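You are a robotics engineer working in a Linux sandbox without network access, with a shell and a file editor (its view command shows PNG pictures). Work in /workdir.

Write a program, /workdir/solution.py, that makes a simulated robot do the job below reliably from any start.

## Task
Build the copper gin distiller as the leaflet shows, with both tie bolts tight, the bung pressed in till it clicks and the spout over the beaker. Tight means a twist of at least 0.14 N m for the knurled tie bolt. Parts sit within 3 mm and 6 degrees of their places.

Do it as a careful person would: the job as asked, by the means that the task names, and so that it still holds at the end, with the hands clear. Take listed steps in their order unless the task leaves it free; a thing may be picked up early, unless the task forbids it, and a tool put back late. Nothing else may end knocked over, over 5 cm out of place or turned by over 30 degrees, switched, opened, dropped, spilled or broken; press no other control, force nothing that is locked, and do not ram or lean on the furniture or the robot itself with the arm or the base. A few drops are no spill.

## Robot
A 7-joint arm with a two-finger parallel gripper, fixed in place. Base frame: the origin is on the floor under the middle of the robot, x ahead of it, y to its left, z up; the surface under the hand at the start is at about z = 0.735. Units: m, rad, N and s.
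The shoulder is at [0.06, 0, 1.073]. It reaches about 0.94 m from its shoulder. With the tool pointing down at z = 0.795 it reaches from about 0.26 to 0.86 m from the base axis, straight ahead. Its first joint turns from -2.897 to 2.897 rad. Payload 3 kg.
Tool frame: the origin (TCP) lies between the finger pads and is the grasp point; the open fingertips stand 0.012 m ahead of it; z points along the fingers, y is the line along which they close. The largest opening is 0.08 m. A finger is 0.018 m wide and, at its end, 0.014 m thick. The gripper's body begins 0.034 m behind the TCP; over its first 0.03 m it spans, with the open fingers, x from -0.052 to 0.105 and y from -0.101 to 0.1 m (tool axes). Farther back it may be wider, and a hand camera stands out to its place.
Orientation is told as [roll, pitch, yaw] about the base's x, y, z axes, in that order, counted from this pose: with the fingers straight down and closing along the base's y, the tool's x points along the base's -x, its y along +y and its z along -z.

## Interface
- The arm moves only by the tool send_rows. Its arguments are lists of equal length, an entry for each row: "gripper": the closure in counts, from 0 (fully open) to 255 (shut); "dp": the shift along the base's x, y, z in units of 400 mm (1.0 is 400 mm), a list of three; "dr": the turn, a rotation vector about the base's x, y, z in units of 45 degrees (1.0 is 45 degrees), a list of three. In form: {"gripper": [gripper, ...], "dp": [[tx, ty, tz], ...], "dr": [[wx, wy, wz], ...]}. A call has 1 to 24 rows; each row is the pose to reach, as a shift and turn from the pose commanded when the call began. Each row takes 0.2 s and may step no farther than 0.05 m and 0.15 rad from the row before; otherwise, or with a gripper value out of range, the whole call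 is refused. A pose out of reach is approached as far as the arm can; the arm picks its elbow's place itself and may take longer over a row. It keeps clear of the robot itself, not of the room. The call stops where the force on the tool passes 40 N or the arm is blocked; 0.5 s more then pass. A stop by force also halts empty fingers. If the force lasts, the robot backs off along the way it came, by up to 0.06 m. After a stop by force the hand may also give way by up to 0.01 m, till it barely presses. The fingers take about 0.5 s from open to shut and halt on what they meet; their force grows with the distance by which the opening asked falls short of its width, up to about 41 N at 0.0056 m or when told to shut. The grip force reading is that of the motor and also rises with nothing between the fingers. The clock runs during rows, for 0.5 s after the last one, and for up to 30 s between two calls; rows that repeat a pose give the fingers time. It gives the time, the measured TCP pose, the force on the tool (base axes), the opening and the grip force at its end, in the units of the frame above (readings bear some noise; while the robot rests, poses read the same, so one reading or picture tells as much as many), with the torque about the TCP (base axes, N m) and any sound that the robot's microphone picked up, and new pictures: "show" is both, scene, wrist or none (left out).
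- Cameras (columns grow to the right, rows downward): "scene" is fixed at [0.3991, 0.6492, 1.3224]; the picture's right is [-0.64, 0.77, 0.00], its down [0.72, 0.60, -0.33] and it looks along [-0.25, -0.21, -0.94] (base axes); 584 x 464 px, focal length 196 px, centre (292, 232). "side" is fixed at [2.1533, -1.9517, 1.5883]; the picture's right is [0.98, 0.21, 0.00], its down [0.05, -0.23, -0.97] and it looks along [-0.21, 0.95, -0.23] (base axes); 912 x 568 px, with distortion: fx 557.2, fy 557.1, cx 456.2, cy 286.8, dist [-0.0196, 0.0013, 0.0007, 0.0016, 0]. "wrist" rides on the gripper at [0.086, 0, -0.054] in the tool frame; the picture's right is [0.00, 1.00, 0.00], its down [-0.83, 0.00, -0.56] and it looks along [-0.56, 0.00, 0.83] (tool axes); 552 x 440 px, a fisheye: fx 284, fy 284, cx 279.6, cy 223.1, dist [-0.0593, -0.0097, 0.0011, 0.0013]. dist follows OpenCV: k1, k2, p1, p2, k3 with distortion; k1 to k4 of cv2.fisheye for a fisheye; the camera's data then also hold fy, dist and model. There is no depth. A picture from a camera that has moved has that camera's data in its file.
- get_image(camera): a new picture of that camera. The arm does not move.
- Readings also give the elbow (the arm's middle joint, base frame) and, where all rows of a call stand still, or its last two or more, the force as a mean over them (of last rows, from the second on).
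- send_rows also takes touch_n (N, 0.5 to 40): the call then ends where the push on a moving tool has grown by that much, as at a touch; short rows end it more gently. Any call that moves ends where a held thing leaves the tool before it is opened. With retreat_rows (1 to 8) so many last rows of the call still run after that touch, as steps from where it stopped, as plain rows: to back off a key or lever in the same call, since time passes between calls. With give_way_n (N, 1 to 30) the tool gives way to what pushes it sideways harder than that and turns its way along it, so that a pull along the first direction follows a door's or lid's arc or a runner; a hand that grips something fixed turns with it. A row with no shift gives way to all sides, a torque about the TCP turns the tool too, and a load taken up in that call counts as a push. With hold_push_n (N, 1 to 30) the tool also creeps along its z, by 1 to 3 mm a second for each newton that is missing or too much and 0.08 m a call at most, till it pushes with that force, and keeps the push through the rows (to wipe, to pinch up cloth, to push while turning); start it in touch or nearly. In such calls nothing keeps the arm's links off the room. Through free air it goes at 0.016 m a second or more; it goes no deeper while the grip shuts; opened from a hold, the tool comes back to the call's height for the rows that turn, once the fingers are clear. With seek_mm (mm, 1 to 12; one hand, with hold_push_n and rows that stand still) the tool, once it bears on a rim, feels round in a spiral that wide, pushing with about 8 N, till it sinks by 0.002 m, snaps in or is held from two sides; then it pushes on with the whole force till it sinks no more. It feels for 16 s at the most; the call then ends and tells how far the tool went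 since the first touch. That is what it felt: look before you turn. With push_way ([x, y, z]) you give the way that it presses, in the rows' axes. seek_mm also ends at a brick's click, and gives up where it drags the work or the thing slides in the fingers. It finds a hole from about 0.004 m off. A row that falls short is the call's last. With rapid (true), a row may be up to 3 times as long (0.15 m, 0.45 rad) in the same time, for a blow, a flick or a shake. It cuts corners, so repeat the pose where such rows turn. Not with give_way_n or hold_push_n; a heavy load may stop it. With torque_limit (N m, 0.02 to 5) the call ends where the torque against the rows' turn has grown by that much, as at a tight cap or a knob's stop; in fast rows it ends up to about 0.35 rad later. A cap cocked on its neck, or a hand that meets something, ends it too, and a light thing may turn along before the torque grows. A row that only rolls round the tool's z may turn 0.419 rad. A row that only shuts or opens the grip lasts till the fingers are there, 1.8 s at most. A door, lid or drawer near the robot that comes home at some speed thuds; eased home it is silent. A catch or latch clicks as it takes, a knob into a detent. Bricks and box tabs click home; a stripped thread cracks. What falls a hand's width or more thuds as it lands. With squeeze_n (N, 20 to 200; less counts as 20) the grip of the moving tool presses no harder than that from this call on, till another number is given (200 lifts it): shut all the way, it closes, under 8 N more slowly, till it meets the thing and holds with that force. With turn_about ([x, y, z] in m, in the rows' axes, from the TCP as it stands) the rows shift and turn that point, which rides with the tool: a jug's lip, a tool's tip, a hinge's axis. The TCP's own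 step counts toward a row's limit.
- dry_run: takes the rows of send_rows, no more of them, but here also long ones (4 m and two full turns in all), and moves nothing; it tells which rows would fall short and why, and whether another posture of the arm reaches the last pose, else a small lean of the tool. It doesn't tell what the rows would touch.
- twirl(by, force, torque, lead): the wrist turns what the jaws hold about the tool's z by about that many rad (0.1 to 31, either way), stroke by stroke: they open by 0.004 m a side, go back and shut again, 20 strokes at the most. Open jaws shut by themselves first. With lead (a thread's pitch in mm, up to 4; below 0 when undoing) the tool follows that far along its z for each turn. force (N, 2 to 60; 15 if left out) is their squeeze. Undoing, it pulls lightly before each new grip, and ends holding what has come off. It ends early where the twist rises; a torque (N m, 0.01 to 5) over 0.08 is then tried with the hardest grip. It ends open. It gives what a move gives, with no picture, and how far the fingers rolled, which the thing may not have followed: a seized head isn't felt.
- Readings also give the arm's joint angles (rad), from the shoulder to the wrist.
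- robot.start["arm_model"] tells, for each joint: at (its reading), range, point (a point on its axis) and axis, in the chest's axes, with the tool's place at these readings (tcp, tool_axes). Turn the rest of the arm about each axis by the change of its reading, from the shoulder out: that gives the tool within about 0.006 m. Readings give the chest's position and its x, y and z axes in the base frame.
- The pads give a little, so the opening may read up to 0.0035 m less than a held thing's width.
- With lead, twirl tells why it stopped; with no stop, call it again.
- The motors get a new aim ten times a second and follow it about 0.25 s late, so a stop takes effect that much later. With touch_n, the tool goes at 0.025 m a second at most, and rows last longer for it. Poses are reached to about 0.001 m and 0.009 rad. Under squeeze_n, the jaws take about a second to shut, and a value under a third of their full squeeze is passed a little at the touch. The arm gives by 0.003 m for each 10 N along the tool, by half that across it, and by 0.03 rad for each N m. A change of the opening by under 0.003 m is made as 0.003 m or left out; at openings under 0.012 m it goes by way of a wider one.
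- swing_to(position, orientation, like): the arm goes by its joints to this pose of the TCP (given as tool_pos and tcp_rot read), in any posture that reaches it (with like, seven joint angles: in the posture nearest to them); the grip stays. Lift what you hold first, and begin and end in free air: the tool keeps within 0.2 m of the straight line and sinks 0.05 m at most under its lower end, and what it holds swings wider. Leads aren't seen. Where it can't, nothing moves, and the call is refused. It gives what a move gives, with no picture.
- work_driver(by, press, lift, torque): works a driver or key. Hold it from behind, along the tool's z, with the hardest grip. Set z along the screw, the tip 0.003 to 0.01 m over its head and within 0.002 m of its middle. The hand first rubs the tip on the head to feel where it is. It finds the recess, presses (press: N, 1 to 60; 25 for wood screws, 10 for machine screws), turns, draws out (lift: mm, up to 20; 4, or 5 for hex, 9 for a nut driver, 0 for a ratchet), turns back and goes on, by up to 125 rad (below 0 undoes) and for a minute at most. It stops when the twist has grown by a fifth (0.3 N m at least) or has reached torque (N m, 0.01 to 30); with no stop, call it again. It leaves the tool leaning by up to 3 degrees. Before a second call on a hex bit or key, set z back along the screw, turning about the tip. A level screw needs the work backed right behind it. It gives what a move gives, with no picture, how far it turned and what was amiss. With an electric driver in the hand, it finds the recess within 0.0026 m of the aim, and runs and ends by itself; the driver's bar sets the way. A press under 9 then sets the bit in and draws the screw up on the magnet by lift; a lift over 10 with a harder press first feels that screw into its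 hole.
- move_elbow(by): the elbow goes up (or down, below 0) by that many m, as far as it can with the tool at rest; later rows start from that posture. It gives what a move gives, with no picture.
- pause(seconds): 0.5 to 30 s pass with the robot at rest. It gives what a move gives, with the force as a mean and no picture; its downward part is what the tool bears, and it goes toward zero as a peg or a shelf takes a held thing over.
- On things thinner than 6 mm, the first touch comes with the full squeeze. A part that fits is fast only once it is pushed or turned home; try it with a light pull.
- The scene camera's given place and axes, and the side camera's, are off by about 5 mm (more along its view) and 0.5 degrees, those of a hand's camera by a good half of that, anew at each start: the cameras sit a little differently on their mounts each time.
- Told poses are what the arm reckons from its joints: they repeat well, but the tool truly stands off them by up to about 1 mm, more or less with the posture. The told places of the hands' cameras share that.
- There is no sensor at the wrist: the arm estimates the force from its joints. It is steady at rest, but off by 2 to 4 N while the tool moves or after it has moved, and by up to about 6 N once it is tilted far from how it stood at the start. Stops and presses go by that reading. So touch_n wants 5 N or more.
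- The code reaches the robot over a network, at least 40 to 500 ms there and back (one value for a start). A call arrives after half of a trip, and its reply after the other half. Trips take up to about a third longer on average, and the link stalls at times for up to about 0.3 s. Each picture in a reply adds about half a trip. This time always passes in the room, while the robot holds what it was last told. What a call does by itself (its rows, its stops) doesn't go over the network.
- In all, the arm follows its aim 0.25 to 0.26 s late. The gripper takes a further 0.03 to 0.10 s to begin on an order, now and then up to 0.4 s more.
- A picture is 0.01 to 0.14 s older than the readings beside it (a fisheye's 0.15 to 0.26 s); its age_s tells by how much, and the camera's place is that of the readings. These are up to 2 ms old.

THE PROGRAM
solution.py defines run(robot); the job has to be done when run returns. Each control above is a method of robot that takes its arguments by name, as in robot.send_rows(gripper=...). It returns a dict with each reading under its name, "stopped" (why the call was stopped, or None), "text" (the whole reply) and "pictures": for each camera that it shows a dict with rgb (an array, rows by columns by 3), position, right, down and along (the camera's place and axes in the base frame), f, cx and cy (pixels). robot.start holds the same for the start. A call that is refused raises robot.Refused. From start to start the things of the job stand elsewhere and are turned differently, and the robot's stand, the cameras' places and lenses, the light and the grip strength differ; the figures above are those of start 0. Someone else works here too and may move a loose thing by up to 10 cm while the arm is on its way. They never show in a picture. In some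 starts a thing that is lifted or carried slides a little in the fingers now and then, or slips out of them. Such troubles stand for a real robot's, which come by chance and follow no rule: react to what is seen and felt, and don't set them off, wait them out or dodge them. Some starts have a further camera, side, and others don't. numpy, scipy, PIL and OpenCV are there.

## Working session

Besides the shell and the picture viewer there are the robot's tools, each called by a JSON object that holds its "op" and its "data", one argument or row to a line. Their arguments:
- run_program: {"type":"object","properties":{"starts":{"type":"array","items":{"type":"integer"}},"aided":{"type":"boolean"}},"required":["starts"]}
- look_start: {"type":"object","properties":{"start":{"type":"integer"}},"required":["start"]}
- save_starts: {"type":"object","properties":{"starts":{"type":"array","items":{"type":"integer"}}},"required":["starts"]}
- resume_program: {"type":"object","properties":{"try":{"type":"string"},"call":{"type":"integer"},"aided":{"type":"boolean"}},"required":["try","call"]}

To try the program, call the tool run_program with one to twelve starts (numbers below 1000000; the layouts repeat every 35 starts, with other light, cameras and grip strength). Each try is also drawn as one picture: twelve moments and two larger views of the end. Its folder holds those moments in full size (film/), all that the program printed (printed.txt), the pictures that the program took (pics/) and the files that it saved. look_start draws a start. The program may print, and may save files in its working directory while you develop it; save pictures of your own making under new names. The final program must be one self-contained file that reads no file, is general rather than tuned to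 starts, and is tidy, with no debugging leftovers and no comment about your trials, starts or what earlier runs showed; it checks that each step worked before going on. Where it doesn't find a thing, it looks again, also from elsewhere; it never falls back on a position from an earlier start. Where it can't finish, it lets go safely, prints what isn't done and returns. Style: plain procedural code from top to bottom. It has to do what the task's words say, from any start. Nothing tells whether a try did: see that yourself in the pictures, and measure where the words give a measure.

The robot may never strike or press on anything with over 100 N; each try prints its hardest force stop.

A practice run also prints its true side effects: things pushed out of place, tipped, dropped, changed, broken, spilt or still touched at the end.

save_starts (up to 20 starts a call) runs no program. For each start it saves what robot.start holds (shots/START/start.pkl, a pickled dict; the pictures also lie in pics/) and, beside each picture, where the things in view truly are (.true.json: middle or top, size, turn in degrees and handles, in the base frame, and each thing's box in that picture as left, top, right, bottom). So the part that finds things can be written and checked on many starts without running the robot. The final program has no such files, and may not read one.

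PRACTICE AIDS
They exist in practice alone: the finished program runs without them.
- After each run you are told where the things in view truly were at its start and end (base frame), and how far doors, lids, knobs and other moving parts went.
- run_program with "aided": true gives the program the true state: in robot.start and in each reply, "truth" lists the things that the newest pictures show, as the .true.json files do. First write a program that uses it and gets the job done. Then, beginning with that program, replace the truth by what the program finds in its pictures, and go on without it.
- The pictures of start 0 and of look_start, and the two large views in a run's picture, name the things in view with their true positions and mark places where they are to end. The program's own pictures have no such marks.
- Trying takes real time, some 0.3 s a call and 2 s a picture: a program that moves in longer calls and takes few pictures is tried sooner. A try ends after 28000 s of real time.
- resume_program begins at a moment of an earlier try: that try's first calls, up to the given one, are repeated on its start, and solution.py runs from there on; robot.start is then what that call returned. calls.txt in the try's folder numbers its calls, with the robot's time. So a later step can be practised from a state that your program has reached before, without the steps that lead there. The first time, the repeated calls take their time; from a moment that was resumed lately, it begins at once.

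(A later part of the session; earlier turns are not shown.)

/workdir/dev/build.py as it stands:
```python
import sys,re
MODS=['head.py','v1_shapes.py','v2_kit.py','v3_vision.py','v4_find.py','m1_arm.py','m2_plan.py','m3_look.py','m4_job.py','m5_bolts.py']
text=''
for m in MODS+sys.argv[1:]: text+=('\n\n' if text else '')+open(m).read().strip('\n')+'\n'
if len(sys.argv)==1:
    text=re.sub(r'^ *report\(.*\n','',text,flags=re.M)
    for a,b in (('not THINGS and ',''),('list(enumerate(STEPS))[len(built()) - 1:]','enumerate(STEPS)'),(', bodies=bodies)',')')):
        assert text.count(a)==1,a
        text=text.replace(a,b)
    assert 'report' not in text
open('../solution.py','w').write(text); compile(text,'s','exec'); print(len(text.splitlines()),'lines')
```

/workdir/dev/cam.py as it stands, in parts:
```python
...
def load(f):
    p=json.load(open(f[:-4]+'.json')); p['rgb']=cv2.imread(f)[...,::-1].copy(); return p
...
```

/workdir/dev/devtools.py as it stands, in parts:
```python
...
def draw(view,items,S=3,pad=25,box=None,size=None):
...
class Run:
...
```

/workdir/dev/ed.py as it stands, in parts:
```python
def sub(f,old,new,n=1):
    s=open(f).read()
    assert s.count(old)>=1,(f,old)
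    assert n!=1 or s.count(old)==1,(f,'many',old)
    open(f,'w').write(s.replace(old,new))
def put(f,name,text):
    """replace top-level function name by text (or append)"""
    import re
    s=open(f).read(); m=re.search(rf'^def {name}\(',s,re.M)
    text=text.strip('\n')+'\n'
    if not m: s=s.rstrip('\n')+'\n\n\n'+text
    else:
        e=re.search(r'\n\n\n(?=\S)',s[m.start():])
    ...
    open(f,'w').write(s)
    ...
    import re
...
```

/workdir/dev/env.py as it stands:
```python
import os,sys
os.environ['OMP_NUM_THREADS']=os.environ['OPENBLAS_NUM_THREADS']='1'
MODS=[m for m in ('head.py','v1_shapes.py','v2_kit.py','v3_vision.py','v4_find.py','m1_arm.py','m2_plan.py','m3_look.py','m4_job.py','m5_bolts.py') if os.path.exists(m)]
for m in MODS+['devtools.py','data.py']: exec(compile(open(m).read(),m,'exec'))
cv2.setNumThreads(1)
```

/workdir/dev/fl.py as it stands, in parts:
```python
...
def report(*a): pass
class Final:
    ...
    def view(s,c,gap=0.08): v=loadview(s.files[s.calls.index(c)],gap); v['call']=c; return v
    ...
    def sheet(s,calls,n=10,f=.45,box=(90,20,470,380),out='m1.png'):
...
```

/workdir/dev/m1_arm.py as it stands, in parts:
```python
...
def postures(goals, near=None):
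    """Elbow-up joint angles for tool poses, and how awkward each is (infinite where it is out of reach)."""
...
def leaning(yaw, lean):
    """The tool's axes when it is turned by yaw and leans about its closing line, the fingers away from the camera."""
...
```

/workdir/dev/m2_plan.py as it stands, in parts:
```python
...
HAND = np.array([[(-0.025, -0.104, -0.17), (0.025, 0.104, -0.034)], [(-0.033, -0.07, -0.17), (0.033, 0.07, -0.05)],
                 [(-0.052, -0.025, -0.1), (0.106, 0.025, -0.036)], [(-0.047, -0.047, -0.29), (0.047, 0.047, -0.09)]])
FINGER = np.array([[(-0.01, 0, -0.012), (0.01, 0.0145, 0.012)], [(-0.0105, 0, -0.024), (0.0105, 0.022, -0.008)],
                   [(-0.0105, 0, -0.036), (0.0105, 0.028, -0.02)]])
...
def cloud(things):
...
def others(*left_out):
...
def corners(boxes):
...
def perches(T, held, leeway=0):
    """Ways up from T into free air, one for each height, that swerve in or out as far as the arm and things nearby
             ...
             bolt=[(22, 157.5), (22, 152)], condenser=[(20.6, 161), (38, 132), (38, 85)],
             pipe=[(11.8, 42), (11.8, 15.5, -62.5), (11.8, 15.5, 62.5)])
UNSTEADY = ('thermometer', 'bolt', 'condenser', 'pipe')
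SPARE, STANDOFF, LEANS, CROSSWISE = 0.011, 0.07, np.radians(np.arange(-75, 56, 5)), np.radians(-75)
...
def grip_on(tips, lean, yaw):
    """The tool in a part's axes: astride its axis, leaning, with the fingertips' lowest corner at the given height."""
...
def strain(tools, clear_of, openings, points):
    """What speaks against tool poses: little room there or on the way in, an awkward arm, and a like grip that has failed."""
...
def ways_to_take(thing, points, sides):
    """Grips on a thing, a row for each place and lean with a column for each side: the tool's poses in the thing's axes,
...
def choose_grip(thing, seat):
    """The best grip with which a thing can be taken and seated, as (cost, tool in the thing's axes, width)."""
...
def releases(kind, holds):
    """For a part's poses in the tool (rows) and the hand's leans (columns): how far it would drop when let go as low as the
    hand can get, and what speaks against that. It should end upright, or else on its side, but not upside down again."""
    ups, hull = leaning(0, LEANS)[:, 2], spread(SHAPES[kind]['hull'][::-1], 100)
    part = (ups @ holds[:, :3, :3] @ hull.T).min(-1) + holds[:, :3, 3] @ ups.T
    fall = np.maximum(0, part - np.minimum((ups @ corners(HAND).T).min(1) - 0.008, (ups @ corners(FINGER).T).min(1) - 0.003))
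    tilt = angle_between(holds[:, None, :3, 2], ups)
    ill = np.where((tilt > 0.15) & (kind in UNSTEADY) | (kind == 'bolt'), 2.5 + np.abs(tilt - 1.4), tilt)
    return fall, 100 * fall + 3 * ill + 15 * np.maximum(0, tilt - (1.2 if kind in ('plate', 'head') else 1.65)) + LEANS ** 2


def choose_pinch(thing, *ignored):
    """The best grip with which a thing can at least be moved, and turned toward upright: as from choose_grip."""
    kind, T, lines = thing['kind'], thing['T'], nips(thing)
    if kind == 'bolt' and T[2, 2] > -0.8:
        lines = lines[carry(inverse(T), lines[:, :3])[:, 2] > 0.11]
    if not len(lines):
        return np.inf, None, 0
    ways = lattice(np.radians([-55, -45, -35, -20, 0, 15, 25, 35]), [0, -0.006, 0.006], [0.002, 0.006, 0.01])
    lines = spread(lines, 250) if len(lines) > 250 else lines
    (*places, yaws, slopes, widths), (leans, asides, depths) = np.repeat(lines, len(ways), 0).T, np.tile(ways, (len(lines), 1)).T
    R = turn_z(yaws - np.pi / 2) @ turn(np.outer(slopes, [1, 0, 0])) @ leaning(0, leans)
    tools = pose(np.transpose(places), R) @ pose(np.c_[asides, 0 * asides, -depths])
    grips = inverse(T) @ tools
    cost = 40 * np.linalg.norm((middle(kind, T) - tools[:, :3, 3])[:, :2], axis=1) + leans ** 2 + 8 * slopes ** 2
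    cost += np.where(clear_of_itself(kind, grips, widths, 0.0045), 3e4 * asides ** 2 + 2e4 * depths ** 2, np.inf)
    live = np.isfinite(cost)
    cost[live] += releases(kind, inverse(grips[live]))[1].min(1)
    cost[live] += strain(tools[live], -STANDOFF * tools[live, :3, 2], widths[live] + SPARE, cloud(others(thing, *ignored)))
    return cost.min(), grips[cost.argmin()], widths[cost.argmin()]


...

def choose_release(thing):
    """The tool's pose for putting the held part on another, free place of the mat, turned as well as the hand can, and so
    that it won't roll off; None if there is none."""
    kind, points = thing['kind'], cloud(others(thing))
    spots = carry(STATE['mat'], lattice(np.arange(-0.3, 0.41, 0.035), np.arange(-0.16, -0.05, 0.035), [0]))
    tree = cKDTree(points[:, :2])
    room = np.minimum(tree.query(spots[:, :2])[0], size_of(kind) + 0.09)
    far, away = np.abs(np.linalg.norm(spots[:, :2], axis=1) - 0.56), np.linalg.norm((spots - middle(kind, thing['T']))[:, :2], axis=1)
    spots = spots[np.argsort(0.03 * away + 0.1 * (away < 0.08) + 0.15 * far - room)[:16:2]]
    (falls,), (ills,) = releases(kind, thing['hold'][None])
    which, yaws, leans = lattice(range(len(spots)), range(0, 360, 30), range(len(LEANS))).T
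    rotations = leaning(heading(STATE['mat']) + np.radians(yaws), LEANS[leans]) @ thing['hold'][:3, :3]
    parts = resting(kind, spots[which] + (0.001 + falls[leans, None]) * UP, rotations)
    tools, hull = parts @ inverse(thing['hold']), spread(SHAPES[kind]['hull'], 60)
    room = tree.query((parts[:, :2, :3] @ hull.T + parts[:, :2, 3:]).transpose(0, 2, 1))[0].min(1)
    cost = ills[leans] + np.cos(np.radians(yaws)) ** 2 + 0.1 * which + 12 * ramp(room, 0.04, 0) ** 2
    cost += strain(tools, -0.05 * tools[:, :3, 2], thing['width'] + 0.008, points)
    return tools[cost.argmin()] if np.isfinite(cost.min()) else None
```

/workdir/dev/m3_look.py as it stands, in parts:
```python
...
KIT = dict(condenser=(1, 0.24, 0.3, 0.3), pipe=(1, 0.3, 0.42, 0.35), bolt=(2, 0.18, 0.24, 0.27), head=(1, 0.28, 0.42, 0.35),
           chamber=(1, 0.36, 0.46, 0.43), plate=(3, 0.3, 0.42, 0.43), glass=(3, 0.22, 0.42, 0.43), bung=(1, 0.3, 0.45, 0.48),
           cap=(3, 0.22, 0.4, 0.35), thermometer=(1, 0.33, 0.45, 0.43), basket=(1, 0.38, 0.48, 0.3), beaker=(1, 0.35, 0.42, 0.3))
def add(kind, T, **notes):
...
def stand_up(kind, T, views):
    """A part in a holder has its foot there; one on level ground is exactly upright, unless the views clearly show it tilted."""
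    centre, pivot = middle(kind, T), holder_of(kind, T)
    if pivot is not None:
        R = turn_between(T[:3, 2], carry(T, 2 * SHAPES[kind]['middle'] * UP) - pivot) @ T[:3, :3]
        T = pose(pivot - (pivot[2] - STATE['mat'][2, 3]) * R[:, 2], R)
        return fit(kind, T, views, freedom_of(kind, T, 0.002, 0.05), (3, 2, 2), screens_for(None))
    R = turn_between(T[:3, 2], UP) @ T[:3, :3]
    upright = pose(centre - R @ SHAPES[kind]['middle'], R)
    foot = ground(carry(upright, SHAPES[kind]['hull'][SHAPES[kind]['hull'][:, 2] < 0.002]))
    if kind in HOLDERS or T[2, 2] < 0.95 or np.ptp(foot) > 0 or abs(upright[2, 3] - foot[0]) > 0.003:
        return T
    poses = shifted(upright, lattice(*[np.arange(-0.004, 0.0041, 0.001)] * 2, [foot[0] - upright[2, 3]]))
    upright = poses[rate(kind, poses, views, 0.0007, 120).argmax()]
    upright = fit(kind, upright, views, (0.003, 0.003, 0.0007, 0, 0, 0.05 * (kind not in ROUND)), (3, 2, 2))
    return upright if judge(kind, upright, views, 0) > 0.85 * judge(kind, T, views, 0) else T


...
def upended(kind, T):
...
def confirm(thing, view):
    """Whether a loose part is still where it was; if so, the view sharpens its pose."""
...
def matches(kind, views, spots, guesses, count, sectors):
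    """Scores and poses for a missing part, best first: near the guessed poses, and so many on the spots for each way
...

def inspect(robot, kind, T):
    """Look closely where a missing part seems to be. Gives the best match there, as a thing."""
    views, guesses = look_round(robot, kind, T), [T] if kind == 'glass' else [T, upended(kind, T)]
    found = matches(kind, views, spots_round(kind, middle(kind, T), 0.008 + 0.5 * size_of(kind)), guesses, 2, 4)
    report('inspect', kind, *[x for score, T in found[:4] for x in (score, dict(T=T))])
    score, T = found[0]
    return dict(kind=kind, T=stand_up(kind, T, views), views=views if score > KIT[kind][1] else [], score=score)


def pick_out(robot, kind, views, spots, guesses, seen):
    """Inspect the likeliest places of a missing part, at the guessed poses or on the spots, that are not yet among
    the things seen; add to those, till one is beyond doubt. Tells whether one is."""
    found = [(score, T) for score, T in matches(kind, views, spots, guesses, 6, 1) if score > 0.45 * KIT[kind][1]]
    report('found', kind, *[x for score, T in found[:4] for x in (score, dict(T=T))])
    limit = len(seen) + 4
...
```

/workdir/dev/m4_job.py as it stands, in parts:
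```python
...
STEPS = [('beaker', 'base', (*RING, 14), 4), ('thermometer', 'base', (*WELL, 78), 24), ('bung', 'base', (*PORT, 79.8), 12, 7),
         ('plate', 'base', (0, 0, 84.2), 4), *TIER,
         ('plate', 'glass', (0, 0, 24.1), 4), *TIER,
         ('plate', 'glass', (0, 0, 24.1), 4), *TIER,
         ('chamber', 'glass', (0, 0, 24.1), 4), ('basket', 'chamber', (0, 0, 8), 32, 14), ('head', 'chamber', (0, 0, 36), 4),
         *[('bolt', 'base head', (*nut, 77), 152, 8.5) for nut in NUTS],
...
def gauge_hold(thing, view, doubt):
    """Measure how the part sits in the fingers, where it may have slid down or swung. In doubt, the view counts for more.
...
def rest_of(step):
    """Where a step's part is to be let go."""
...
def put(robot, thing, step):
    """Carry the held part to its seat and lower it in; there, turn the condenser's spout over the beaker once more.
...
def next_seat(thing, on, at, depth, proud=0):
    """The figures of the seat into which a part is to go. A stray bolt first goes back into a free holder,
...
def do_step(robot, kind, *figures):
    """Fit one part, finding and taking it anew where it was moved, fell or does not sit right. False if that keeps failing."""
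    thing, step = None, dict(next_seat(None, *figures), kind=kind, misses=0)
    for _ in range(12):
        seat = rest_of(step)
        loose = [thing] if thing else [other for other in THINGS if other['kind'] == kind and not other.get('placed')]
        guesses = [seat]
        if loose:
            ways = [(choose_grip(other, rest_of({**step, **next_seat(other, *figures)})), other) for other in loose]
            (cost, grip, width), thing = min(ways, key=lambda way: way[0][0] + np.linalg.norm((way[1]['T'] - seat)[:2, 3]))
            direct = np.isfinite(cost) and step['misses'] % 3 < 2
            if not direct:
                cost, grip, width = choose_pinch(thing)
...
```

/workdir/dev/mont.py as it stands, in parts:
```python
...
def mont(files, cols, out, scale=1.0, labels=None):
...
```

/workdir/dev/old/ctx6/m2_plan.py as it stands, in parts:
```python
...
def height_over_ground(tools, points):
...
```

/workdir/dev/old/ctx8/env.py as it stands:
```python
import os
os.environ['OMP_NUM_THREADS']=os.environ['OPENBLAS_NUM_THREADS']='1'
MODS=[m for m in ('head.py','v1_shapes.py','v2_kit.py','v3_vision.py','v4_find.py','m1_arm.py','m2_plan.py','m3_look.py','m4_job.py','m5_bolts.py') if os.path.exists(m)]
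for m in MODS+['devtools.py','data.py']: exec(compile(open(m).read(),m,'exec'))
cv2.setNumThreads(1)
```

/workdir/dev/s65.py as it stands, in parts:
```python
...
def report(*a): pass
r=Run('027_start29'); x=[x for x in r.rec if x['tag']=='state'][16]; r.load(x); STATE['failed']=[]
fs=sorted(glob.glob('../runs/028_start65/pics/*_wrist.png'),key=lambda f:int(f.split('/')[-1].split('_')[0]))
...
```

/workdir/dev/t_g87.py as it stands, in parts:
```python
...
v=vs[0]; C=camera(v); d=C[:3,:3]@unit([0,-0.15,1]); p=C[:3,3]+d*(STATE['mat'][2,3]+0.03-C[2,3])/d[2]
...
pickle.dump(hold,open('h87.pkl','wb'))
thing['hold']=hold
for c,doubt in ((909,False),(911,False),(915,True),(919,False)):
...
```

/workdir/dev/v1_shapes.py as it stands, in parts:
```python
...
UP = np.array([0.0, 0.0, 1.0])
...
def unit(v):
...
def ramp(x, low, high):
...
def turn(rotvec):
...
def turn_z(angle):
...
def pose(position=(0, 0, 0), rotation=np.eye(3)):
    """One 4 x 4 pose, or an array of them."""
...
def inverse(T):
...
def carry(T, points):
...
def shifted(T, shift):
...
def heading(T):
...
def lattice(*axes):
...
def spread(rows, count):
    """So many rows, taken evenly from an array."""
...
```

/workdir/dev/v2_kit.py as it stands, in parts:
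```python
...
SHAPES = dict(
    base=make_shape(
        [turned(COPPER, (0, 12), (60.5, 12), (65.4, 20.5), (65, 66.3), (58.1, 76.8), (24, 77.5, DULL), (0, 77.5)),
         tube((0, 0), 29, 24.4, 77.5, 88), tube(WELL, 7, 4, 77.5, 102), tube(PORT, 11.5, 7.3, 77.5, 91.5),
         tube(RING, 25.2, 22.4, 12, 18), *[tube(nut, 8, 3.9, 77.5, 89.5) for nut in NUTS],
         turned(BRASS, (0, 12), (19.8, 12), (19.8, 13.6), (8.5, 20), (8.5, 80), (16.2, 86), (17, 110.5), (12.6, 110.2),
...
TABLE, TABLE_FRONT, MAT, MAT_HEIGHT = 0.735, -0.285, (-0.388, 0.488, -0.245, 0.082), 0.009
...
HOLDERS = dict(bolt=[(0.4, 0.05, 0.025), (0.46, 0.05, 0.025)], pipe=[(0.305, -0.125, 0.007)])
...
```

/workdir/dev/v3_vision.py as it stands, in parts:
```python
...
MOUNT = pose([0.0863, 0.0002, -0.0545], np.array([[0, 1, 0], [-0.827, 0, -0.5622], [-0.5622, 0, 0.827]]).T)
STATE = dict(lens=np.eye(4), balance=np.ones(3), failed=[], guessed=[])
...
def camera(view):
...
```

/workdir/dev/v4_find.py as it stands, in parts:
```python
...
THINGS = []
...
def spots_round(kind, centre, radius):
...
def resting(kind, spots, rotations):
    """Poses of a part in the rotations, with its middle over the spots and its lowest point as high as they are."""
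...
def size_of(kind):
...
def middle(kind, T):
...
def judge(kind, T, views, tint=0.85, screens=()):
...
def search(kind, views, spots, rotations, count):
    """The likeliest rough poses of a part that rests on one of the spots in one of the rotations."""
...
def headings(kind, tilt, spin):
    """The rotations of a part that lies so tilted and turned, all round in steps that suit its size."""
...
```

View /workdir/dev/m1.png

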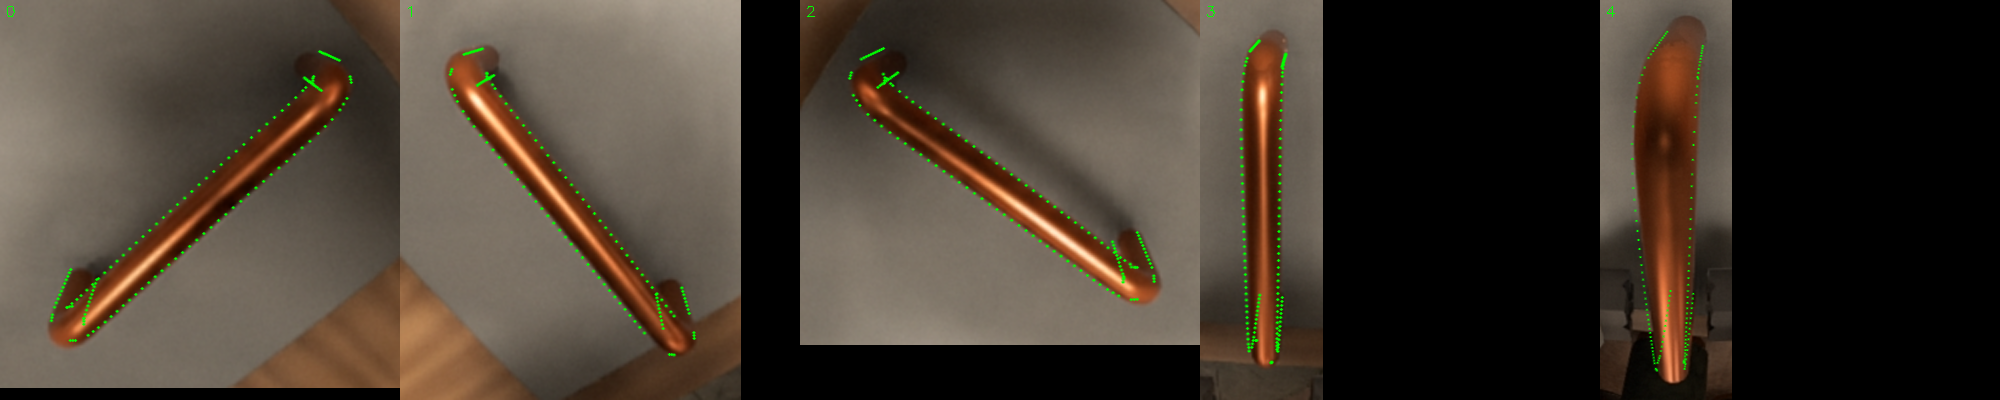

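```bash
cd /workdir/dev; cat > tmp2.py <<'E'
from ed import *
sub('m3_look.py',"if kind in HOLDERS or T[2, 2] < 0.95 or np.ptp(foot) > 0 or abs(upright[2, 3] - foot[0]) > 0.003:","if kind == 'bolt' or T[2, 2] < 0.95 or np.ptp(foot) > 0 or abs(upright[2, 3] - foot[0]) > 0.004:")
sub('m3_look.py',"bung=(1, 0.3, 0.45, 0.48)","bung=(1, 0.24, 0.45, 0.48)")
put('m3_look.py','inspect','''
def inspect(robot, kind, T):
    """Look closely where a missing part seems to be: on the ground, or else perched on something. Gives the best match
    there, as a thing."""
    views, guesses = look_round(robot, kind, T), [T] if kind == 'glass' else [T, upended(kind, T)]
    spots = spots_round(kind, middle(kind, T), 0.008 + 0.5 * size_of(kind))
    found = matches(kind, views, spots, guesses, 2, 4)
    spots = spots[spots[:, 2] > STATE['mat'][2, 3] + 0.05]
    if found[0][0] < KIT[kind][2] and len(spots):
        found += matches(kind, views, spots + 0.014 * UP, [], 2, 4)
    score, T = max(found, key=lambda entry: entry[0])
    report('inspect', kind, score, dict(T=T))
    return dict(kind=kind, T=stand_up(kind, T, views), views=views if score > KIT[kind][1] else [], score=score)
'''.replace("on the ground, or else perched on something","on the ground, or perched on the boiler's fittings").replace("fittings. Gives the best match\n    there, as a thing.","fittings.\n    Gives the best match there, as a thing."))
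sub('m4_job.py',"    for _ in range(12):\n        seat = rest_of(step)","    for _ in range(18):\n        seat = rest_of(step)")
E
python tmp2.py; sed -i "s/^thing\['hold'\]=hold/thing.update(hold=hold,doubt=False)/" t_g87.py; python t_g87.py | grep -v '^ *\[\[\|^ \['
cat > t_g93.py <<'E'
exec(open('fl.py').read())
import pickle
F=Final('031_start93'); th,st=pickle.load(open('s93.pkl','rb')); THINGS[:]=th; STATE.update(st)
def ib(T): E=inverse(STATE['mat'])@T; return np.round(E[:3,3]*1000,1).tolist(), round(float(np.degrees(np.arccos(min(1,E[2,2])))),1)
if len(sys.argv)>1:
    for m in ('v3_vision.py','v4_find.py','m4_job.py'):
        import re; s=open('old/ctx11/'+m).read()
        for n in ('fit','scatter','refit','gauge_hold'):
            k=re.search(rf'^def {n}\(.*?(?=\n\n\n|\Z)',s,re.M|re.S)
            if k: exec(k[0])
hold=pickle.load(open('h93.pkl','rb')); v=F.view(151,0.0226); STATE['tool']=v['told']@inverse(MOUNT); G=np.random.default_rng(1)
for n in range(14):
    h=pose(G.normal(size=3)*[.0004,0,.0004],turn([0,G.normal()*.01,0]))@hold
    thing=dict(kind='bung',hold=h,doubt=True,T=STATE['tool']@h); gauge_hold(thing,v,True); print(round(thing['score'],2),ib(thing['T']),end='; ')
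print()
if len(sys.argv)==1:
    add('beaker',STATE['mat']@pose([.125,-.052,.014]),placed=True); add('thermometer',STATE['mat']@pose([-.0398,-.0269,.078]),placed=True)
    seat=STATE['mat']@pose([-.0398,.0269,.0868]); vs=[F.view(c,0.031) for c in (175,180,185)]; near=[F.view(c,0.031) for c in (162,166,171)]
    def look_round(r,k,T): print('  look at',ib(T)); return near
    t=time.time(); seen=[]; print(pick_out(None,'bung',vs,spots_round('bung',np.r_[seat[:2,3],STATE['mat'][2,3]],0.2),[seat,seat],seen),[(round(s['score'],2),ib(s['T'])) for s in seen],time.time()-t)
E
echo old; python t_g93.py old & 
python t_g93.py > b.txt; wait; echo new; cat b.txt
```

```text
[(np.float64(0.61), ([-306.1, -161.5, -2.0], [3.9, 0.1])), (np.float64(0.6), ([-303.7, -159.6, -2.1], [1.2, 0.3])), (np.float64(0.52), ([-307.1, -169.9, -2.0], [5.0, -0.3]))]
True 0.7917888929765786 ([-302.0, -158.4, -0.1], [-0.0, 0.0])
True 0.79349162013304 ([-301.5, -161.1, -0.1], [-0.0, -0.0])
nominal 0.3524953264915767 ([59.2, -5.1, 291.5], [0.5, 6.0])
True 0.475522438936801 ([57.1, -5.6, 290.9], [2.8, 6.0]) [-0.88344312  0.52008906  0.66786449] [-0.03236078 -2.35836206 -0.18701637]
nominal 0.5591462034526116 ([68.0, -6.4, 272.9], [-8.7, 6.2])
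True 0.5757928807064766 ([68.5, -6.4, 273.0], [-9.3, 6.2]) [0.23633311 0.0316384  0.03245851] [0.06356132 0.61878278 0.04490716]
nominal 0.47117419197121335 ([64.4, -7.0, 272.6], [-5.0, 7.2])
True 0.47351952805283 ([64.3, -6.7, 272.5], [-4.9, 6.9]) [-0.04952235 -0.11084358  0.07138076] [ 0.36724204 -0.11705777 -0.05782967]
nominal 0.5597260614368149 ([70.4, -7.7, 278.1], [-12.0, 8.5])
True 0.5646631200453321 ([70.3, -7.6, 278.2], [-11.9, 8.5]) [ 0.01509579 -0.03589995 -0.21505823] [ 0.08270816 -0.11243085 -0.11340914]
old
0.76 ([-41.9, 25.7, 117.7], 0.8); 0.77 ([-41.8, 25.7, 118.2], 0.4); 0.77 ([-41.7, 25.7, 117.8], 0.4); 0.78 ([-41.8, 25.7, 117.9], 0.4); 0.77 ([-42.0, 25.7, 118.1], 0.5); 0.79 ([-40.5, 25.5, 116.5], 2.1); 0.78 ([-41.8, 25.7, 117.6], 0.4); 0.78 ([-40.2, 25.6, 115.6], 2.0); 0.79 ([-41.6, 25.7, 117.5], 0.4); 0.78 ([-41.7, 25.7, 117.6], 0.4); 0.78 ([-41.8, 25.7, 117.6], 0.5); 0.78 ([-41.8, 25.7, 117.7], 0.5); 0.77 ([-41.9, 25.7, 117.8], 0.8); 0.78 ([-40.0, 25.5, 116.1], 2.8); 
new
0.76 ([-41.9, 25.7, 117.7], 0.8); 0.77 ([-41.8, 25.7, 118.2], 0.4); 0.77 ([-41.7, 25.7, 117.8], 0.4); 0.78 ([-41.8, 25.7, 117.9], 0.4); 0.77 ([-42.0, 25.7, 118.1], 0.5); 0.74 ([-41.2, 25.6, 117.6], 0.4); 0.78 ([-41.8, 25.7, 117.6], 0.4); 0.78 ([-41.4, 25.6, 116.7], 0.4); 0.79 ([-41.6, 25.7, 117.5], 0.4); 0.78 ([-41.7, 25.7, 117.6], 0.4); 0.78 ([-41.8, 25.7, 117.6], 0.5); 0.78 ([-41.8, 25.7, 117.7], 0.5); 0.77 ([-41.9, 25.7, 117.8], 0.8); 0.74 ([-41.9, 25.7, 117.8], 1.3); 
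  look at ([-30.9, 23.5, 79.3], 16.7)
False [(np.float64(0.33), ([-41.3, 28.3, 94.8], 75.8))] 27.345679759979248
```

```bash
cd /workdir/dev; python - <<'E'
from ed import *
sub('m3_look.py',"bung=(1, 0.24, 0.45, 0.48)","bung=(1, 0.26, 0.45, 0.48)")
E
python build.py; (SURVEY=1 timeout 900 python -u sim.py 027_start27 27 0 1 > a.txt 2>&1 &) ; cat > tmp.py <<'E'
exec(open('fl.py').read())
F=Final('031_start87')
F.sheet([964,970,973,982,988,1011,1019,1022,1032,1041,1064,1071,1074,1082,1090,1111,1117,1120,1133,1155,1162,1165,1174,1183,1205,1211,1214,1222,1230,1253,1258,1261,1270,1278,1300,1305,1308,1315,1317,1322],n=10,f=.42)
E
python tmp.py
```

```text
1795 lines
```

View /workdir/dev/m1.png

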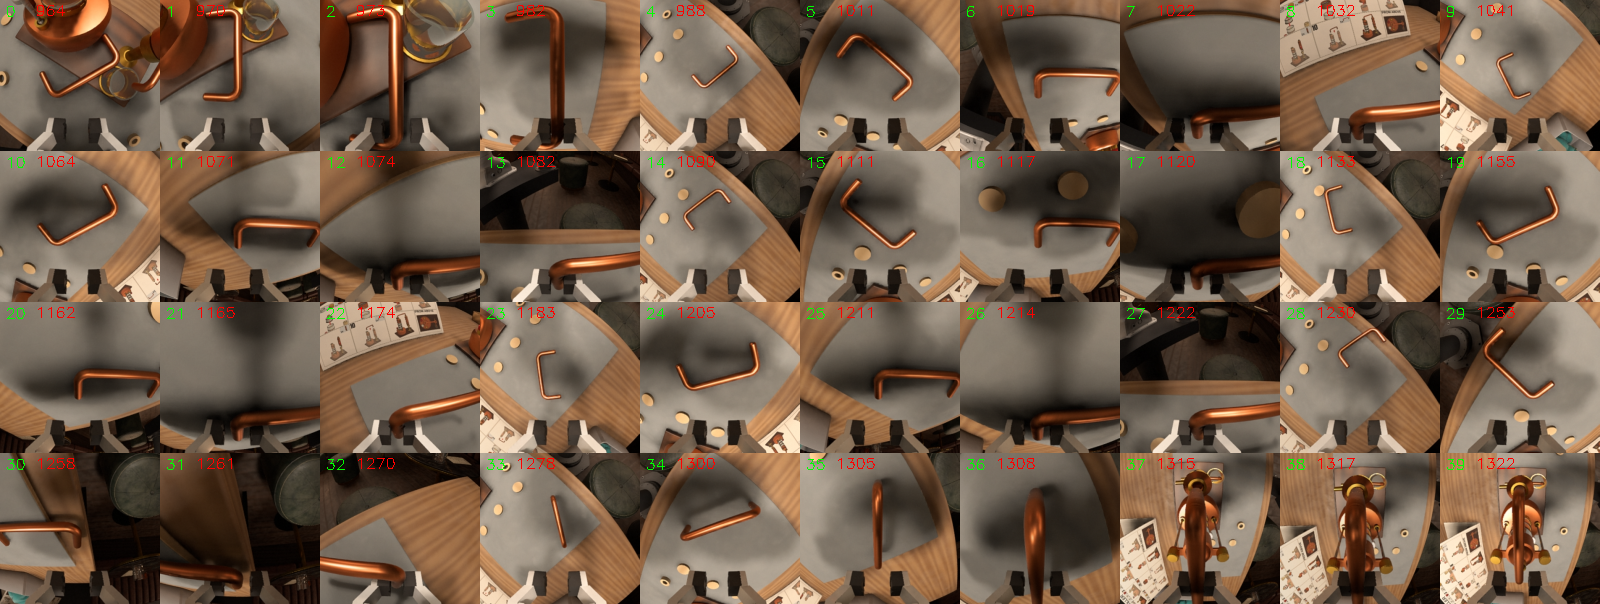

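```bash
cd /workdir/dev; cat > t_pipe.py <<'E'
exec(open('env.py').read())
def report(*a): pass
if len(sys.argv)>1: exec(sys.argv[1])
G=np.random.default_rng(0)
for run in ('027_start24','027_start25','027_start26','027_start27','027_start29'):
    R=Run(run); r=[r for r in R.rec if r['tag']=='state'][-2]; R.load(r); STATE['failed']=[]
    thing=[t for t in THINGS if t['kind']=='pipe'][0]; step=dict(next_seat(None,*STEPS[-1][1:]),kind='pipe'); seat=rest_of(step); row=''
    for n in range(5):
        p=carry(STATE['mat'],[G.uniform(-.3,.2),-.16,0]); H=headings('pipe',90,0); thing['T']=resting('pipe',p[None],H[G.integers(len(H))])[0]
        pts=cloud(others(thing)); grips,widths,taking=ways_to_take(thing,pts,24); live=np.isfinite(taking)
        c,g,w=choose_grip(thing,seat); leans=sorted(set(np.round(np.degrees(np.arctan2(grips[live][:,2,0],-grips[live][:,2,2]))).astype(int).tolist()))
        row+=f' | {c:.1f} take {taking.min():.1f} {leans[:1]}..{leans[-1:]}'+(f' lean {np.degrees(np.arctan2(g[2,0],-g[2,2])):.0f}' if np.isfinite(c) else '')
    print(run,row)
E
python t_pipe.py; echo; python t_pipe.py "GRIPS['pipe']=[(11.8, 42), (11.8, 17, -62.5), (11.8, 17, 62.5)]"
```

```text
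027_start24  | 10.7 take 8.3 [-80]..[-80] lean -80 | 8.5 take 6.0 [-110]..[130] lean 80 | 8.5 take 6.0 [-110]..[130] lean 80 | inf take 6.9 [110]..[110] | inf take 6.5 [-110]..[120]
027_start25  | inf take 6.1 [-110]..[130] | inf take 6.0 [-110]..[130] | inf take 6.0 [-110]..[130] | inf take 6.1 [-110]..[110] | inf take 6.0 [-100]..[130]
027_start26  | inf take 6.0 [-110]..[130] | inf take inf []..[] | inf take 6.1 [-110]..[110] | inf take 6.0 [-110]..[120] | inf take 6.0 [-110]..[130]
027_start27  | 10.9 take 6.7 [-100]..[110] lean 100 | 9.2 take 6.3 [-80]..[100] lean 80 | 12.2 take 9.4 [-110]..[-110] lean 95 | 11.5 take 9.2 [-110]..[-110] lean -85 | 10.0 take 6.2 [80]..[110] lean 95
027_start29  | inf take 6.1 [-110]..[130] | inf take 6.1 [-110]..[130] | inf take 6.0 [80]..[110] | inf take 6.1 [-110]..[110] | inf take 6.1 [-110]..[130]

027_start24  | 9.7 take 8.3 [-80]..[-80] lean -80 | 7.6 take 6.0 [-110]..[130] lean 80 | 7.6 take 6.0 [-110]..[130] lean 80 | inf take 6.8 [110]..[110] | inf take 6.5 [-110]..[120]
027_start25  | inf take 6.1 [-110]..[130] | inf take 6.0 [-110]..[130] | inf take 6.0 [-110]..[130] | inf take 6.1 [-110]..[110] | inf take 6.0 [-100]..[130]
027_start26  | inf take 6.0 [-110]..[130] | inf take inf []..[] | inf take 6.1 [-110]..[110] | inf take 6.0 [-110]..[120] | inf take 6.0 [-110]..[130]
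027_start27  | 9.8 take 6.7 [-100]..[110] lean 100 | 8.2 take 6.3 [-80]..[110] lean 80 | 10.7 take 9.4 [-110]..[-110] lean -85 | 10.4 take 9.2 [-110]..[-110] lean -85 | 9.0 take 6.2 [80]..[110] lean 95
027_start29  | inf take 6.1 [-110]..[130] | inf take 6.1 [-110]..[130] | inf take 6.0 [80]..[110] | inf take 6.1 [-110]..[110] | inf take 6.1 [-110]..[130]
```

```bash
cd /workdir/dev; python - <<'E'
from ed import *
sub('m2_plan.py',"(11.8, 15.5, -62.5), (11.8, 15.5, 62.5)","(11.8, 17, -62.5), (11.8, 17, 62.5)")
E
cat > tmp.py <<'E'
exec(open('env.py').read())
def report(*a): pass
G=np.random.default_rng(0)
for run in ('027_start25','027_start26','027_start29'):
    R=Run(run); r=[r for r in R.rec if r['tag']=='state'][-2]; R.load(r); STATE['failed']=[]
    thing=[t for t in THINGS if t['kind']=='pipe'][0]; step=dict(next_seat(None,*STEPS[-1][1:]),kind='pipe'); seat=rest_of(step); pts=cloud(others(thing))
    p=carry(STATE['mat'],[G.uniform(-.3,.2),-.16,0]); H=headings('pipe',90,0); thing['T']=resting('pipe',p[None],H[G.integers(len(H))])[0]
    grips,widths,taking=ways_to_take(thing,pts,24); live=np.isfinite(taking)
    print(run,'seat',seat[:3,3].round(3),round(np.degrees(heading(seat))),'take',sorted(set(np.round(np.degrees(np.arctan2(grips[live][:,2,0],-grips[live][:,2,2]))).astype(int).tolist())))
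    for aside in (-.0625,.0625):
      for yaw in (90,270):
        leans=np.arange(-100,101,10); tools=np.array([seat@shifted(pose(rotation=turn_z(np.radians(yaw)))@grip_on(.017,np.radians(l),0),[aside,0,0]) for l in leans])
        c=strain(tools,0.05*UP,0.02,pts); aw=postures(tools)[1]
        print('  ',aside,yaw,' '.join(f'{l}:'+(f'{x:.0f}' if np.isfinite(x) else 'c' if np.isfinite(a) else 'A') for l,x,a in zip(leans,c,aw)))
E
python tmp.py
cat > t_s87.py <<'E'
exec(open('fl.py').read())
F=Final('031_start87'); th,st=pickle.load(open('s87.pkl','rb')); STATE.update(st)
def ib(T): E=inverse(STATE['mat'])@T; return np.round(E[:3,3]*1000,1).tolist(), 'pitch,roll',np.degrees(np.arcsin(np.clip(E[2,:2],-1,1))).round(1).tolist()
tool=lambda v: v['told']@inverse(MOUNT); ims=[]
for a,b,c in (((1002,1006,1011),(1019,1022),1032),((1053,1058,1064),(1071,1074),1082),((1196,1200,1205),(1211,1214),1222),((1243,1248,1253),(1258,1261),1270)):
    THINGS[:]=th; vs=[F.view(k) for k in a]
    v=vs[0]; C=camera(v); d=C[:3,:3]@unit([0,-0.15,1]); p=C[:3,3]+d*(STATE['mat'][2,3]+0.006-C[2,3])/d[2]
    found=matches('pipe',vs,spots_round('pipe',p,0.02),[],2,4); thing=add('pipe',found[0][1],views=vs)
    for k in b: v=F.view(k,0.023); confirm(thing,v)
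    print('lies',ib(thing['T']),'grip',((inverse(thing['T'])@tool(v))[:3,3]*1000).round(1),'lean',np.degrees(np.arcsin(tool(v)[2,:2])).round())
    thing.update(hold=inverse(tool(v))@thing['T'],doubt=True); v=F.view(c,0.011); STATE['tool']=tool(v); T0=tool(v)@thing['hold']
    print('  nominal',round(judge('pipe',T0,[v],0),2),ib(T0),'lean',np.degrees(np.arcsin(tool(v)[2,:2])).round()); ims.append(draw(v,[('pipe',T0)],box=(20,130,530,400),S=.9))
    print('  ',gauge_hold(thing,v,True),round(thing['score'],2),ib(thing['T'])); ims.append(draw(v,[('pipe',thing['T'])],box=(20,130,530,400),S=.9))
mont(ims,4,'m1.png')
E
python t_s87.py
```

```text
027_start25 seat [0.351 0.532 0.993] -45 take [-110, -100, -90, -80, 80, 90, 100, 110]
   -0.0625 90 -100:A -90:A -80:A -70:A -60:A -50:A -40:2 -30:2 -20:2 -10:2 0:2 10:2 20:2 30:2 40:2 50:3 60:c 70:c 80:c 90:A 100:A
   -0.0625 270 -100:c -90:c -80:c -70:c -60:5 -50:3 -40:2 -30:2 -20:2 -10:2 0:2 10:2 20:2 30:2 40:2 50:A 60:A 70:A 80:A 90:A 100:A
   0.0625 90 -100:A -90:A -80:A -70:A -60:A -50:c -40:2 -30:2 -20:2 -10:2 0:2 10:2 20:2 30:2 40:2 50:A 60:7 70:A 80:A 90:A 100:A
   0.0625 270 -100:A -90:A -80:A -70:A -60:4 -50:3 -40:2 -30:2 -20:2 -10:2 0:2 10:2 20:2 30:2 40:2 50:c 60:A 70:A 80:A 90:A 100:A
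027_start26 seat [0.573 0.079 0.994] -90 take [-110, -100, -90, -80, 80, 90, 100, 110, 120, 130]
   -0.0625 90 -100:A -90:A -80:c -70:c -60:3 -50:2 -40:2 -30:2 -20:2 -10:2 0:2 10:2 20:2 30:2 40:2 50:A 60:7 70:c 80:A 90:A 100:A
   -0.0625 270 -100:c -90:c -80:c -70:c -60:5 -50:3 -40:2 -30:2 -20:2 -10:2 0:2 10:2 20:2 30:2 40:2 50:2 60:4 70:c 80:c 90:A 100:A
   0.0625 90 -100:A -90:A -80:2 -70:2 -60:2 -50:2 -40:2 -30:2 -20:2 -10:2 0:2 10:2 20:2 30:2 40:2 50:2 60:A 70:A 80:A 90:A 100:A
   0.0625 270 -100:A -90:A -80:A -70:A -60:A -50:2 -40:2 -30:2 -20:2 -10:2 0:2 10:2 20:2 30:2 40:2 50:2 60:2 70:2 80:2 90:A 100:A
027_start29 seat [0.384 0.497 0.993] -45 take [-110, -100, -90, -80, 80, 90, 100, 110, 120, 130]
   -0.0625 90 -100:A -90:A -80:A -70:A -60:A -50:A -40:2 -30:2 -20:2 -10:2 0:2 10:2 20:2 30:2 40:2 50:3 60:c 70:c 80:c 90:A 100:A
   -0.0625 270 -100:c -90:c -80:c -70:c -60:5 -50:3 -40:2 -30:2 -20:2 -10:2 0:2 10:2 20:2 30:2 40:2 50:A 60:A 70:A 80:A 90:A 100:A
   0.0625 90 -100:A -90:A -80:A -70:A -60:A -50:2 -40:2 -30:2 -20:2 -10:2 0:2 10:2 20:2 30:2 40:2 50:c 60:A 70:A 80:A 90:A 100:A
   0.0625 270 -100:A -90:A -80:A -70:A -60:A -50:c -40:2 -30:2 -20:2 -10:2 0:2 10:2 20:2 30:2 40:2 50:2 60:A 70:A 80:A 90:A 100:A
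lies ([-265.5, -154.1, 5.3], 'pitch,roll', [-0.3, 89.0]) grip [62.3 10.4 35.6] lean [-14.  -1.]
  nominal 0.33 ([-300.9, -57.0, 49.1], 'pitch,roll', [-0.1, 5.3]) lean [70. -0.]
   True 0.5 ([-299.7, -51.7, 46.0], 'pitch,roll', [1.7, 4.9])
lies ([-317.9, -43.8, 6.7], 'pitch,roll', [-0.2, 88.8]) grip [62.3  8.9 34.8] lean [-16.   0.]
  nominal 0.32 ([-264.5, -156.8, 49.8], 'pitch,roll', [-0.1, 5.5]) lean [70. -0.]
   True 0.49 ([-264.1, -158.9, 50.5], 'pitch,roll', [0.4, 5.4])
lies ([-302.2, -64.1, 6.9], 'pitch,roll', [-0.2, 89.1]) grip [62.4  9.7 35.1] lean [-15.  -0.]
  nominal 0.29 ([-265.1, -157.0, 49.9], 'pitch,roll', [-0.7, 5.5]) lean [70.  0.]
   True 0.56 ([-264.5, -159.8, 50.7], 'pitch,roll', [-0.1, 5.4])
lies ([-254.7, -209.9, 5.3], 'pitch,roll', [0.5, 88.5]) grip [-62.7   6.8  31. ] lean [-24.  -1.]
  nominal 0.28 ([-298.9, -157.1, 44.1], 'pitch,roll', [-0.6, 4.3]) lean [60.  0.]
   True 0.63 ([-299.2, -157.2, 45.1], 'pitch,roll', [-0.8, 6.7])
```

View /workdir/dev/m1.png

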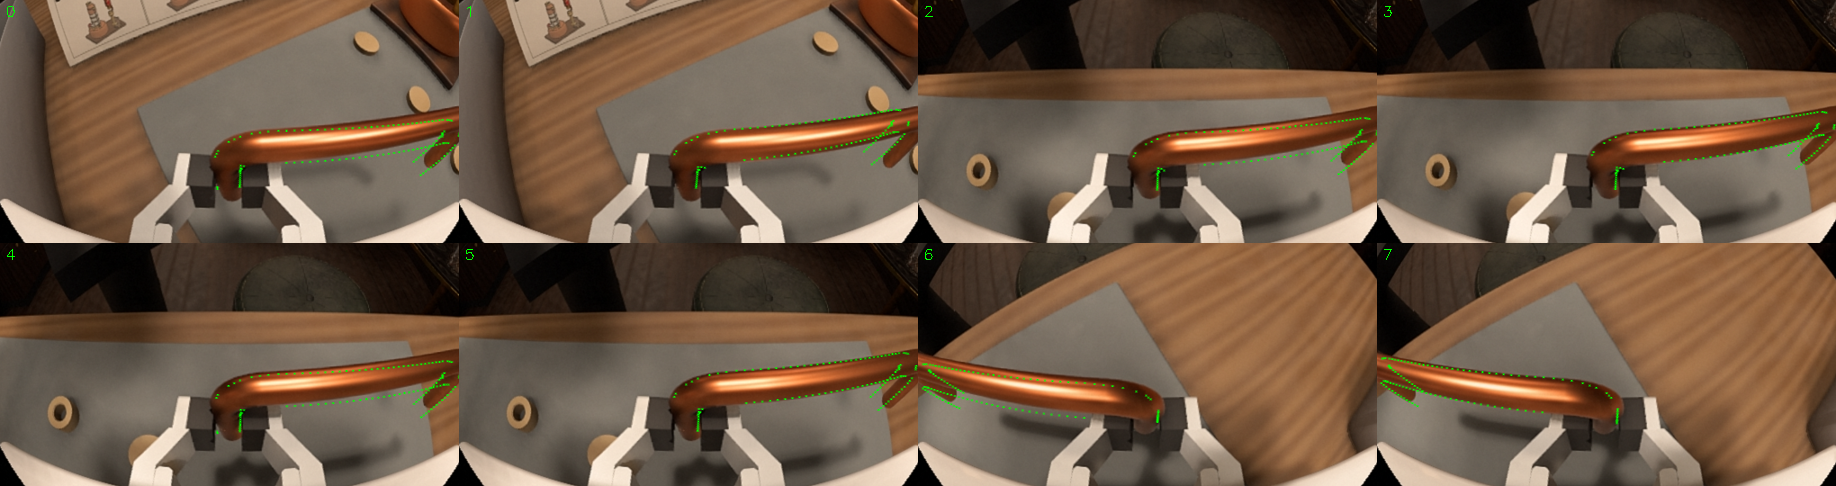

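```bash
cd /workdir/dev; cat a.txt; cat > tmp2.py <<'E'
from ed import *
sub('m2_plan.py','''    hand can get, and what speaks against that. It should''','''    hand can get, and what speaks against its tilt. It should''')
sub('m2_plan.py',"return fall, 100 * fall + 3 * ill +","return fall, 3 * ill +")
sub('m2_plan.py',"""    cost[live] += releases(kind, inverse(grips[live]))[1].min(1)
""","""    falls, ills = releases(kind, inverse(grips[live]))
    cost[live] += (100 * falls + ills).min(1)
""")
put('m2_plan.py','choose_release','''
def choose_release(thing):
    """The tool's pose for putting the held part on another, free place of the mat, turned as well as the hand can, and so
    that it won't roll off; None if there is none. To stand the pipe up, the hand only gets low enough beside the mat."""
    kind, points = thing['kind'], cloud(others(thing))
    spots = carry(STATE['mat'], lattice(np.arange(-0.3, 0.41, 0.035), np.arange(-0.16, -0.05, 0.035), [0]))
    tree = cKDTree(points[:, :2])
    room = np.minimum(tree.query(spots[:, :2])[0], size_of(kind) + 0.09)
    far, away = np.abs(np.linalg.norm(spots[:, :2], axis=1) - 0.56), np.linalg.norm((spots - middle(kind, thing['T']))[:, :2], axis=1)
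    spots = spots[np.argsort(0.03 * away + 0.1 * (away < 0.08) + 0.15 * far - room)[:16:2]]
    if kind == 'pipe':
        brinks = carry(STATE['mat'], np.vstack([lattice([MAT[0] + 0.03, MAT[1] - 0.03], [-0.16, -0.08, 0], [0]),
                                                lattice(np.arange(-0.3, 0.41, 0.1), [MAT[2] + 0.03, MAT[3] - 0.03], [0])]))
        spots = np.vstack([spots, brinks[np.abs(np.linalg.norm(brinks[:, :2], axis=1) - 0.58) < 0.18]])
    which, yaws, leans = lattice(range(len(spots)), range(0, 360, 30), range(len(LEANS))).T
    rotations = leaning(heading(STATE['mat']) + np.radians(yaws), LEANS[leans]) @ thing['hold'][:3, :3]
    parts = resting(kind, spots[which] + 0.001 * UP, rotations)
    tools, hull = parts @ inverse(thing['hold']), spread(SHAPES[kind]['hull'], 60)
    falls = np.maximum(0.009 - height_over_ground(tools, corners(HAND)), 0.004 - height_over_ground(tools, corners(FINGER))).clip(0)
    tools = shifted(tools, falls[:, None] * UP)
    room = tree.query((parts[:, :2, :3] @ hull.T + parts[:, :2, 3:]).transpose(0, 2, 1))[0].min(1)
    cost = releases(kind, thing['hold'][None])[1][0, leans] + falls * (450 if kind == 'pipe' else 100)
    cost += np.cos(np.radians(yaws)) ** 2 * (kind != 'pipe') + 0.1 * np.minimum(which, 8) + 12 * ramp(room, 0.04, 0) ** 2
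    cost += strain(tools, -0.05 * tools[:, :3, 2], thing['width'] + 0.008, points)
    return tools[cost.argmin()] if np.isfinite(cost.min()) else None
''')
E
python tmp2.py; cat > t_pipe2.py <<'E'
exec(open('env.py').read())
def report(*a): pass
if len(sys.argv)>1: exec(sys.argv[1])
G=np.random.default_rng(0)
def ib(T): E=inverse(STATE['mat'])@T; return f"{np.round(E[:3,3]*1000).astype(int).tolist()} tilt {np.degrees(np.arccos(min(1,E[2,2]))):.0f}"
for run in ('027_start24','027_start25','027_start26','027_start27','027_start29','023_start12','023_start14','023_start15','023_start18'):
    try: R=Run(run)
    except Exception as e: print(run,e); continue
    r=[r for r in R.rec if r['tag']=='state'][-2]; R.load(r); STATE['failed']=[]; STATE['guessed']=[]
    thing=[t for t in THINGS if t['kind']=='pipe'][0]; step=dict(next_seat(None,*STEPS[-1][1:]),kind='pipe'); seat=rest_of(step); row=''
    for n in range(2):
        p=carry(STATE['mat'],[G.uniform(-.3,.2),-.16,0]); H=headings('pipe',90,0); thing['T']=resting('pipe',p[None],H[G.integers(len(H))])[0]
        c,g,w=choose_pinch(thing)
        if not np.isfinite(c): row+=' | none'; continue
        thing.update(hold=inverse(g),width=w); t=time.time(); lean=np.degrees(np.arcsin((thing['T']@g)[2,0])); goal=choose_release(thing); t=time.time()-t
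        STATE['gap']=w; ups=len(perches(shifted(goal,0.04*UP),thing)); thing['T']=goal@thing['hold']
        row+=f' | pinch {c:.1f} x{g[0,3]*1000:.0f} lean {lean:.0f} -> {ib(thing["T"])} ways {ups} grip {choose_grip(thing,seat)[0]:.1f} {t:.0f}s'
    print(run,row,flush=True)
E
time python t_pipe2.py
```

```text
027_start24  | pinch 10.4 x62 lean 45 -> [-303, -160, 6] tilt 5 ways 14 grip 0.0 22s | pinch 7.6 x63 lean -15 -> [460, -159, 1] tilt 5 ways 14 grip 0.2 23s
027_start25  | pinch 7.6 x62 lean -15 -> [460, -159, 1] tilt 5 ways 14 grip 0.0 23s | pinch 7.9 x62 lean -15 -> [460, -159, 1] tilt 5 ways 14 grip 0.0 24s
027_start26  | pinch 8.9 x-62 lean -15 -> [-303, -215, 4] tilt 5 ways 14 grip 0.0 21s | pinch 8.1 x62 lean -15 -> [460, -159, 1] tilt 5 ways 14 grip 0.0 23s
027_start27  | pinch 9.2 x-63 lean -15 -> [-325, -145, 7] tilt 80 ways 14 grip 7.0 21s | pinch 7.7 x62 lean -15 -> [460, -159, 1] tilt 5 ways 14 grip 0.0 22s
027_start29  | pinch 9.6 x62 lean -15 -> [460, -159, 1] tilt 5 ways 14 grip 0.0 23s | pinch 8.5 x-62 lean -15 -> [-3, -215, 7] tilt 5 ways 14 grip 0.0 26s
023_start12  | pinch 7.9 x62 lean -15 -> [460, -159, 1] tilt 5 ways 14 grip 0.0 19s | pinch 10.9 x7 lean 0 -> [-274, -175, 7] tilt 90 ways 14 grip 7.5 21s
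023_start14  | pinch 7.5 x62 lean -15 -> [461, -160, 1] tilt 5 ways 14 grip 0.0 23s | pinch 7.5 x62 lean -15 -> [461, -160, 1] tilt 5 ways 14 grip 0.0 22s
023_start15  | pinch 7.5 x62 lean -15 -> [461, -160, 1] tilt 5 ways 14 grip 0.0 21s | pinch 9.2 x62 lean -15 -> [461, -160, 1] tilt 5 ways 14 grip 0.0 23s
023_start18  | pinch 11.7 x-33 lean 0 -> [-285, -134, 12] tilt 90 ways 14 grip 9.3 21s | pinch 10.3 x62 lean -15 -> [460, -159, 1] tilt 5 ways 14 grip 0.0 21s
real	7m20.192s
user	7m16.352s
sys	0m2.715s
```

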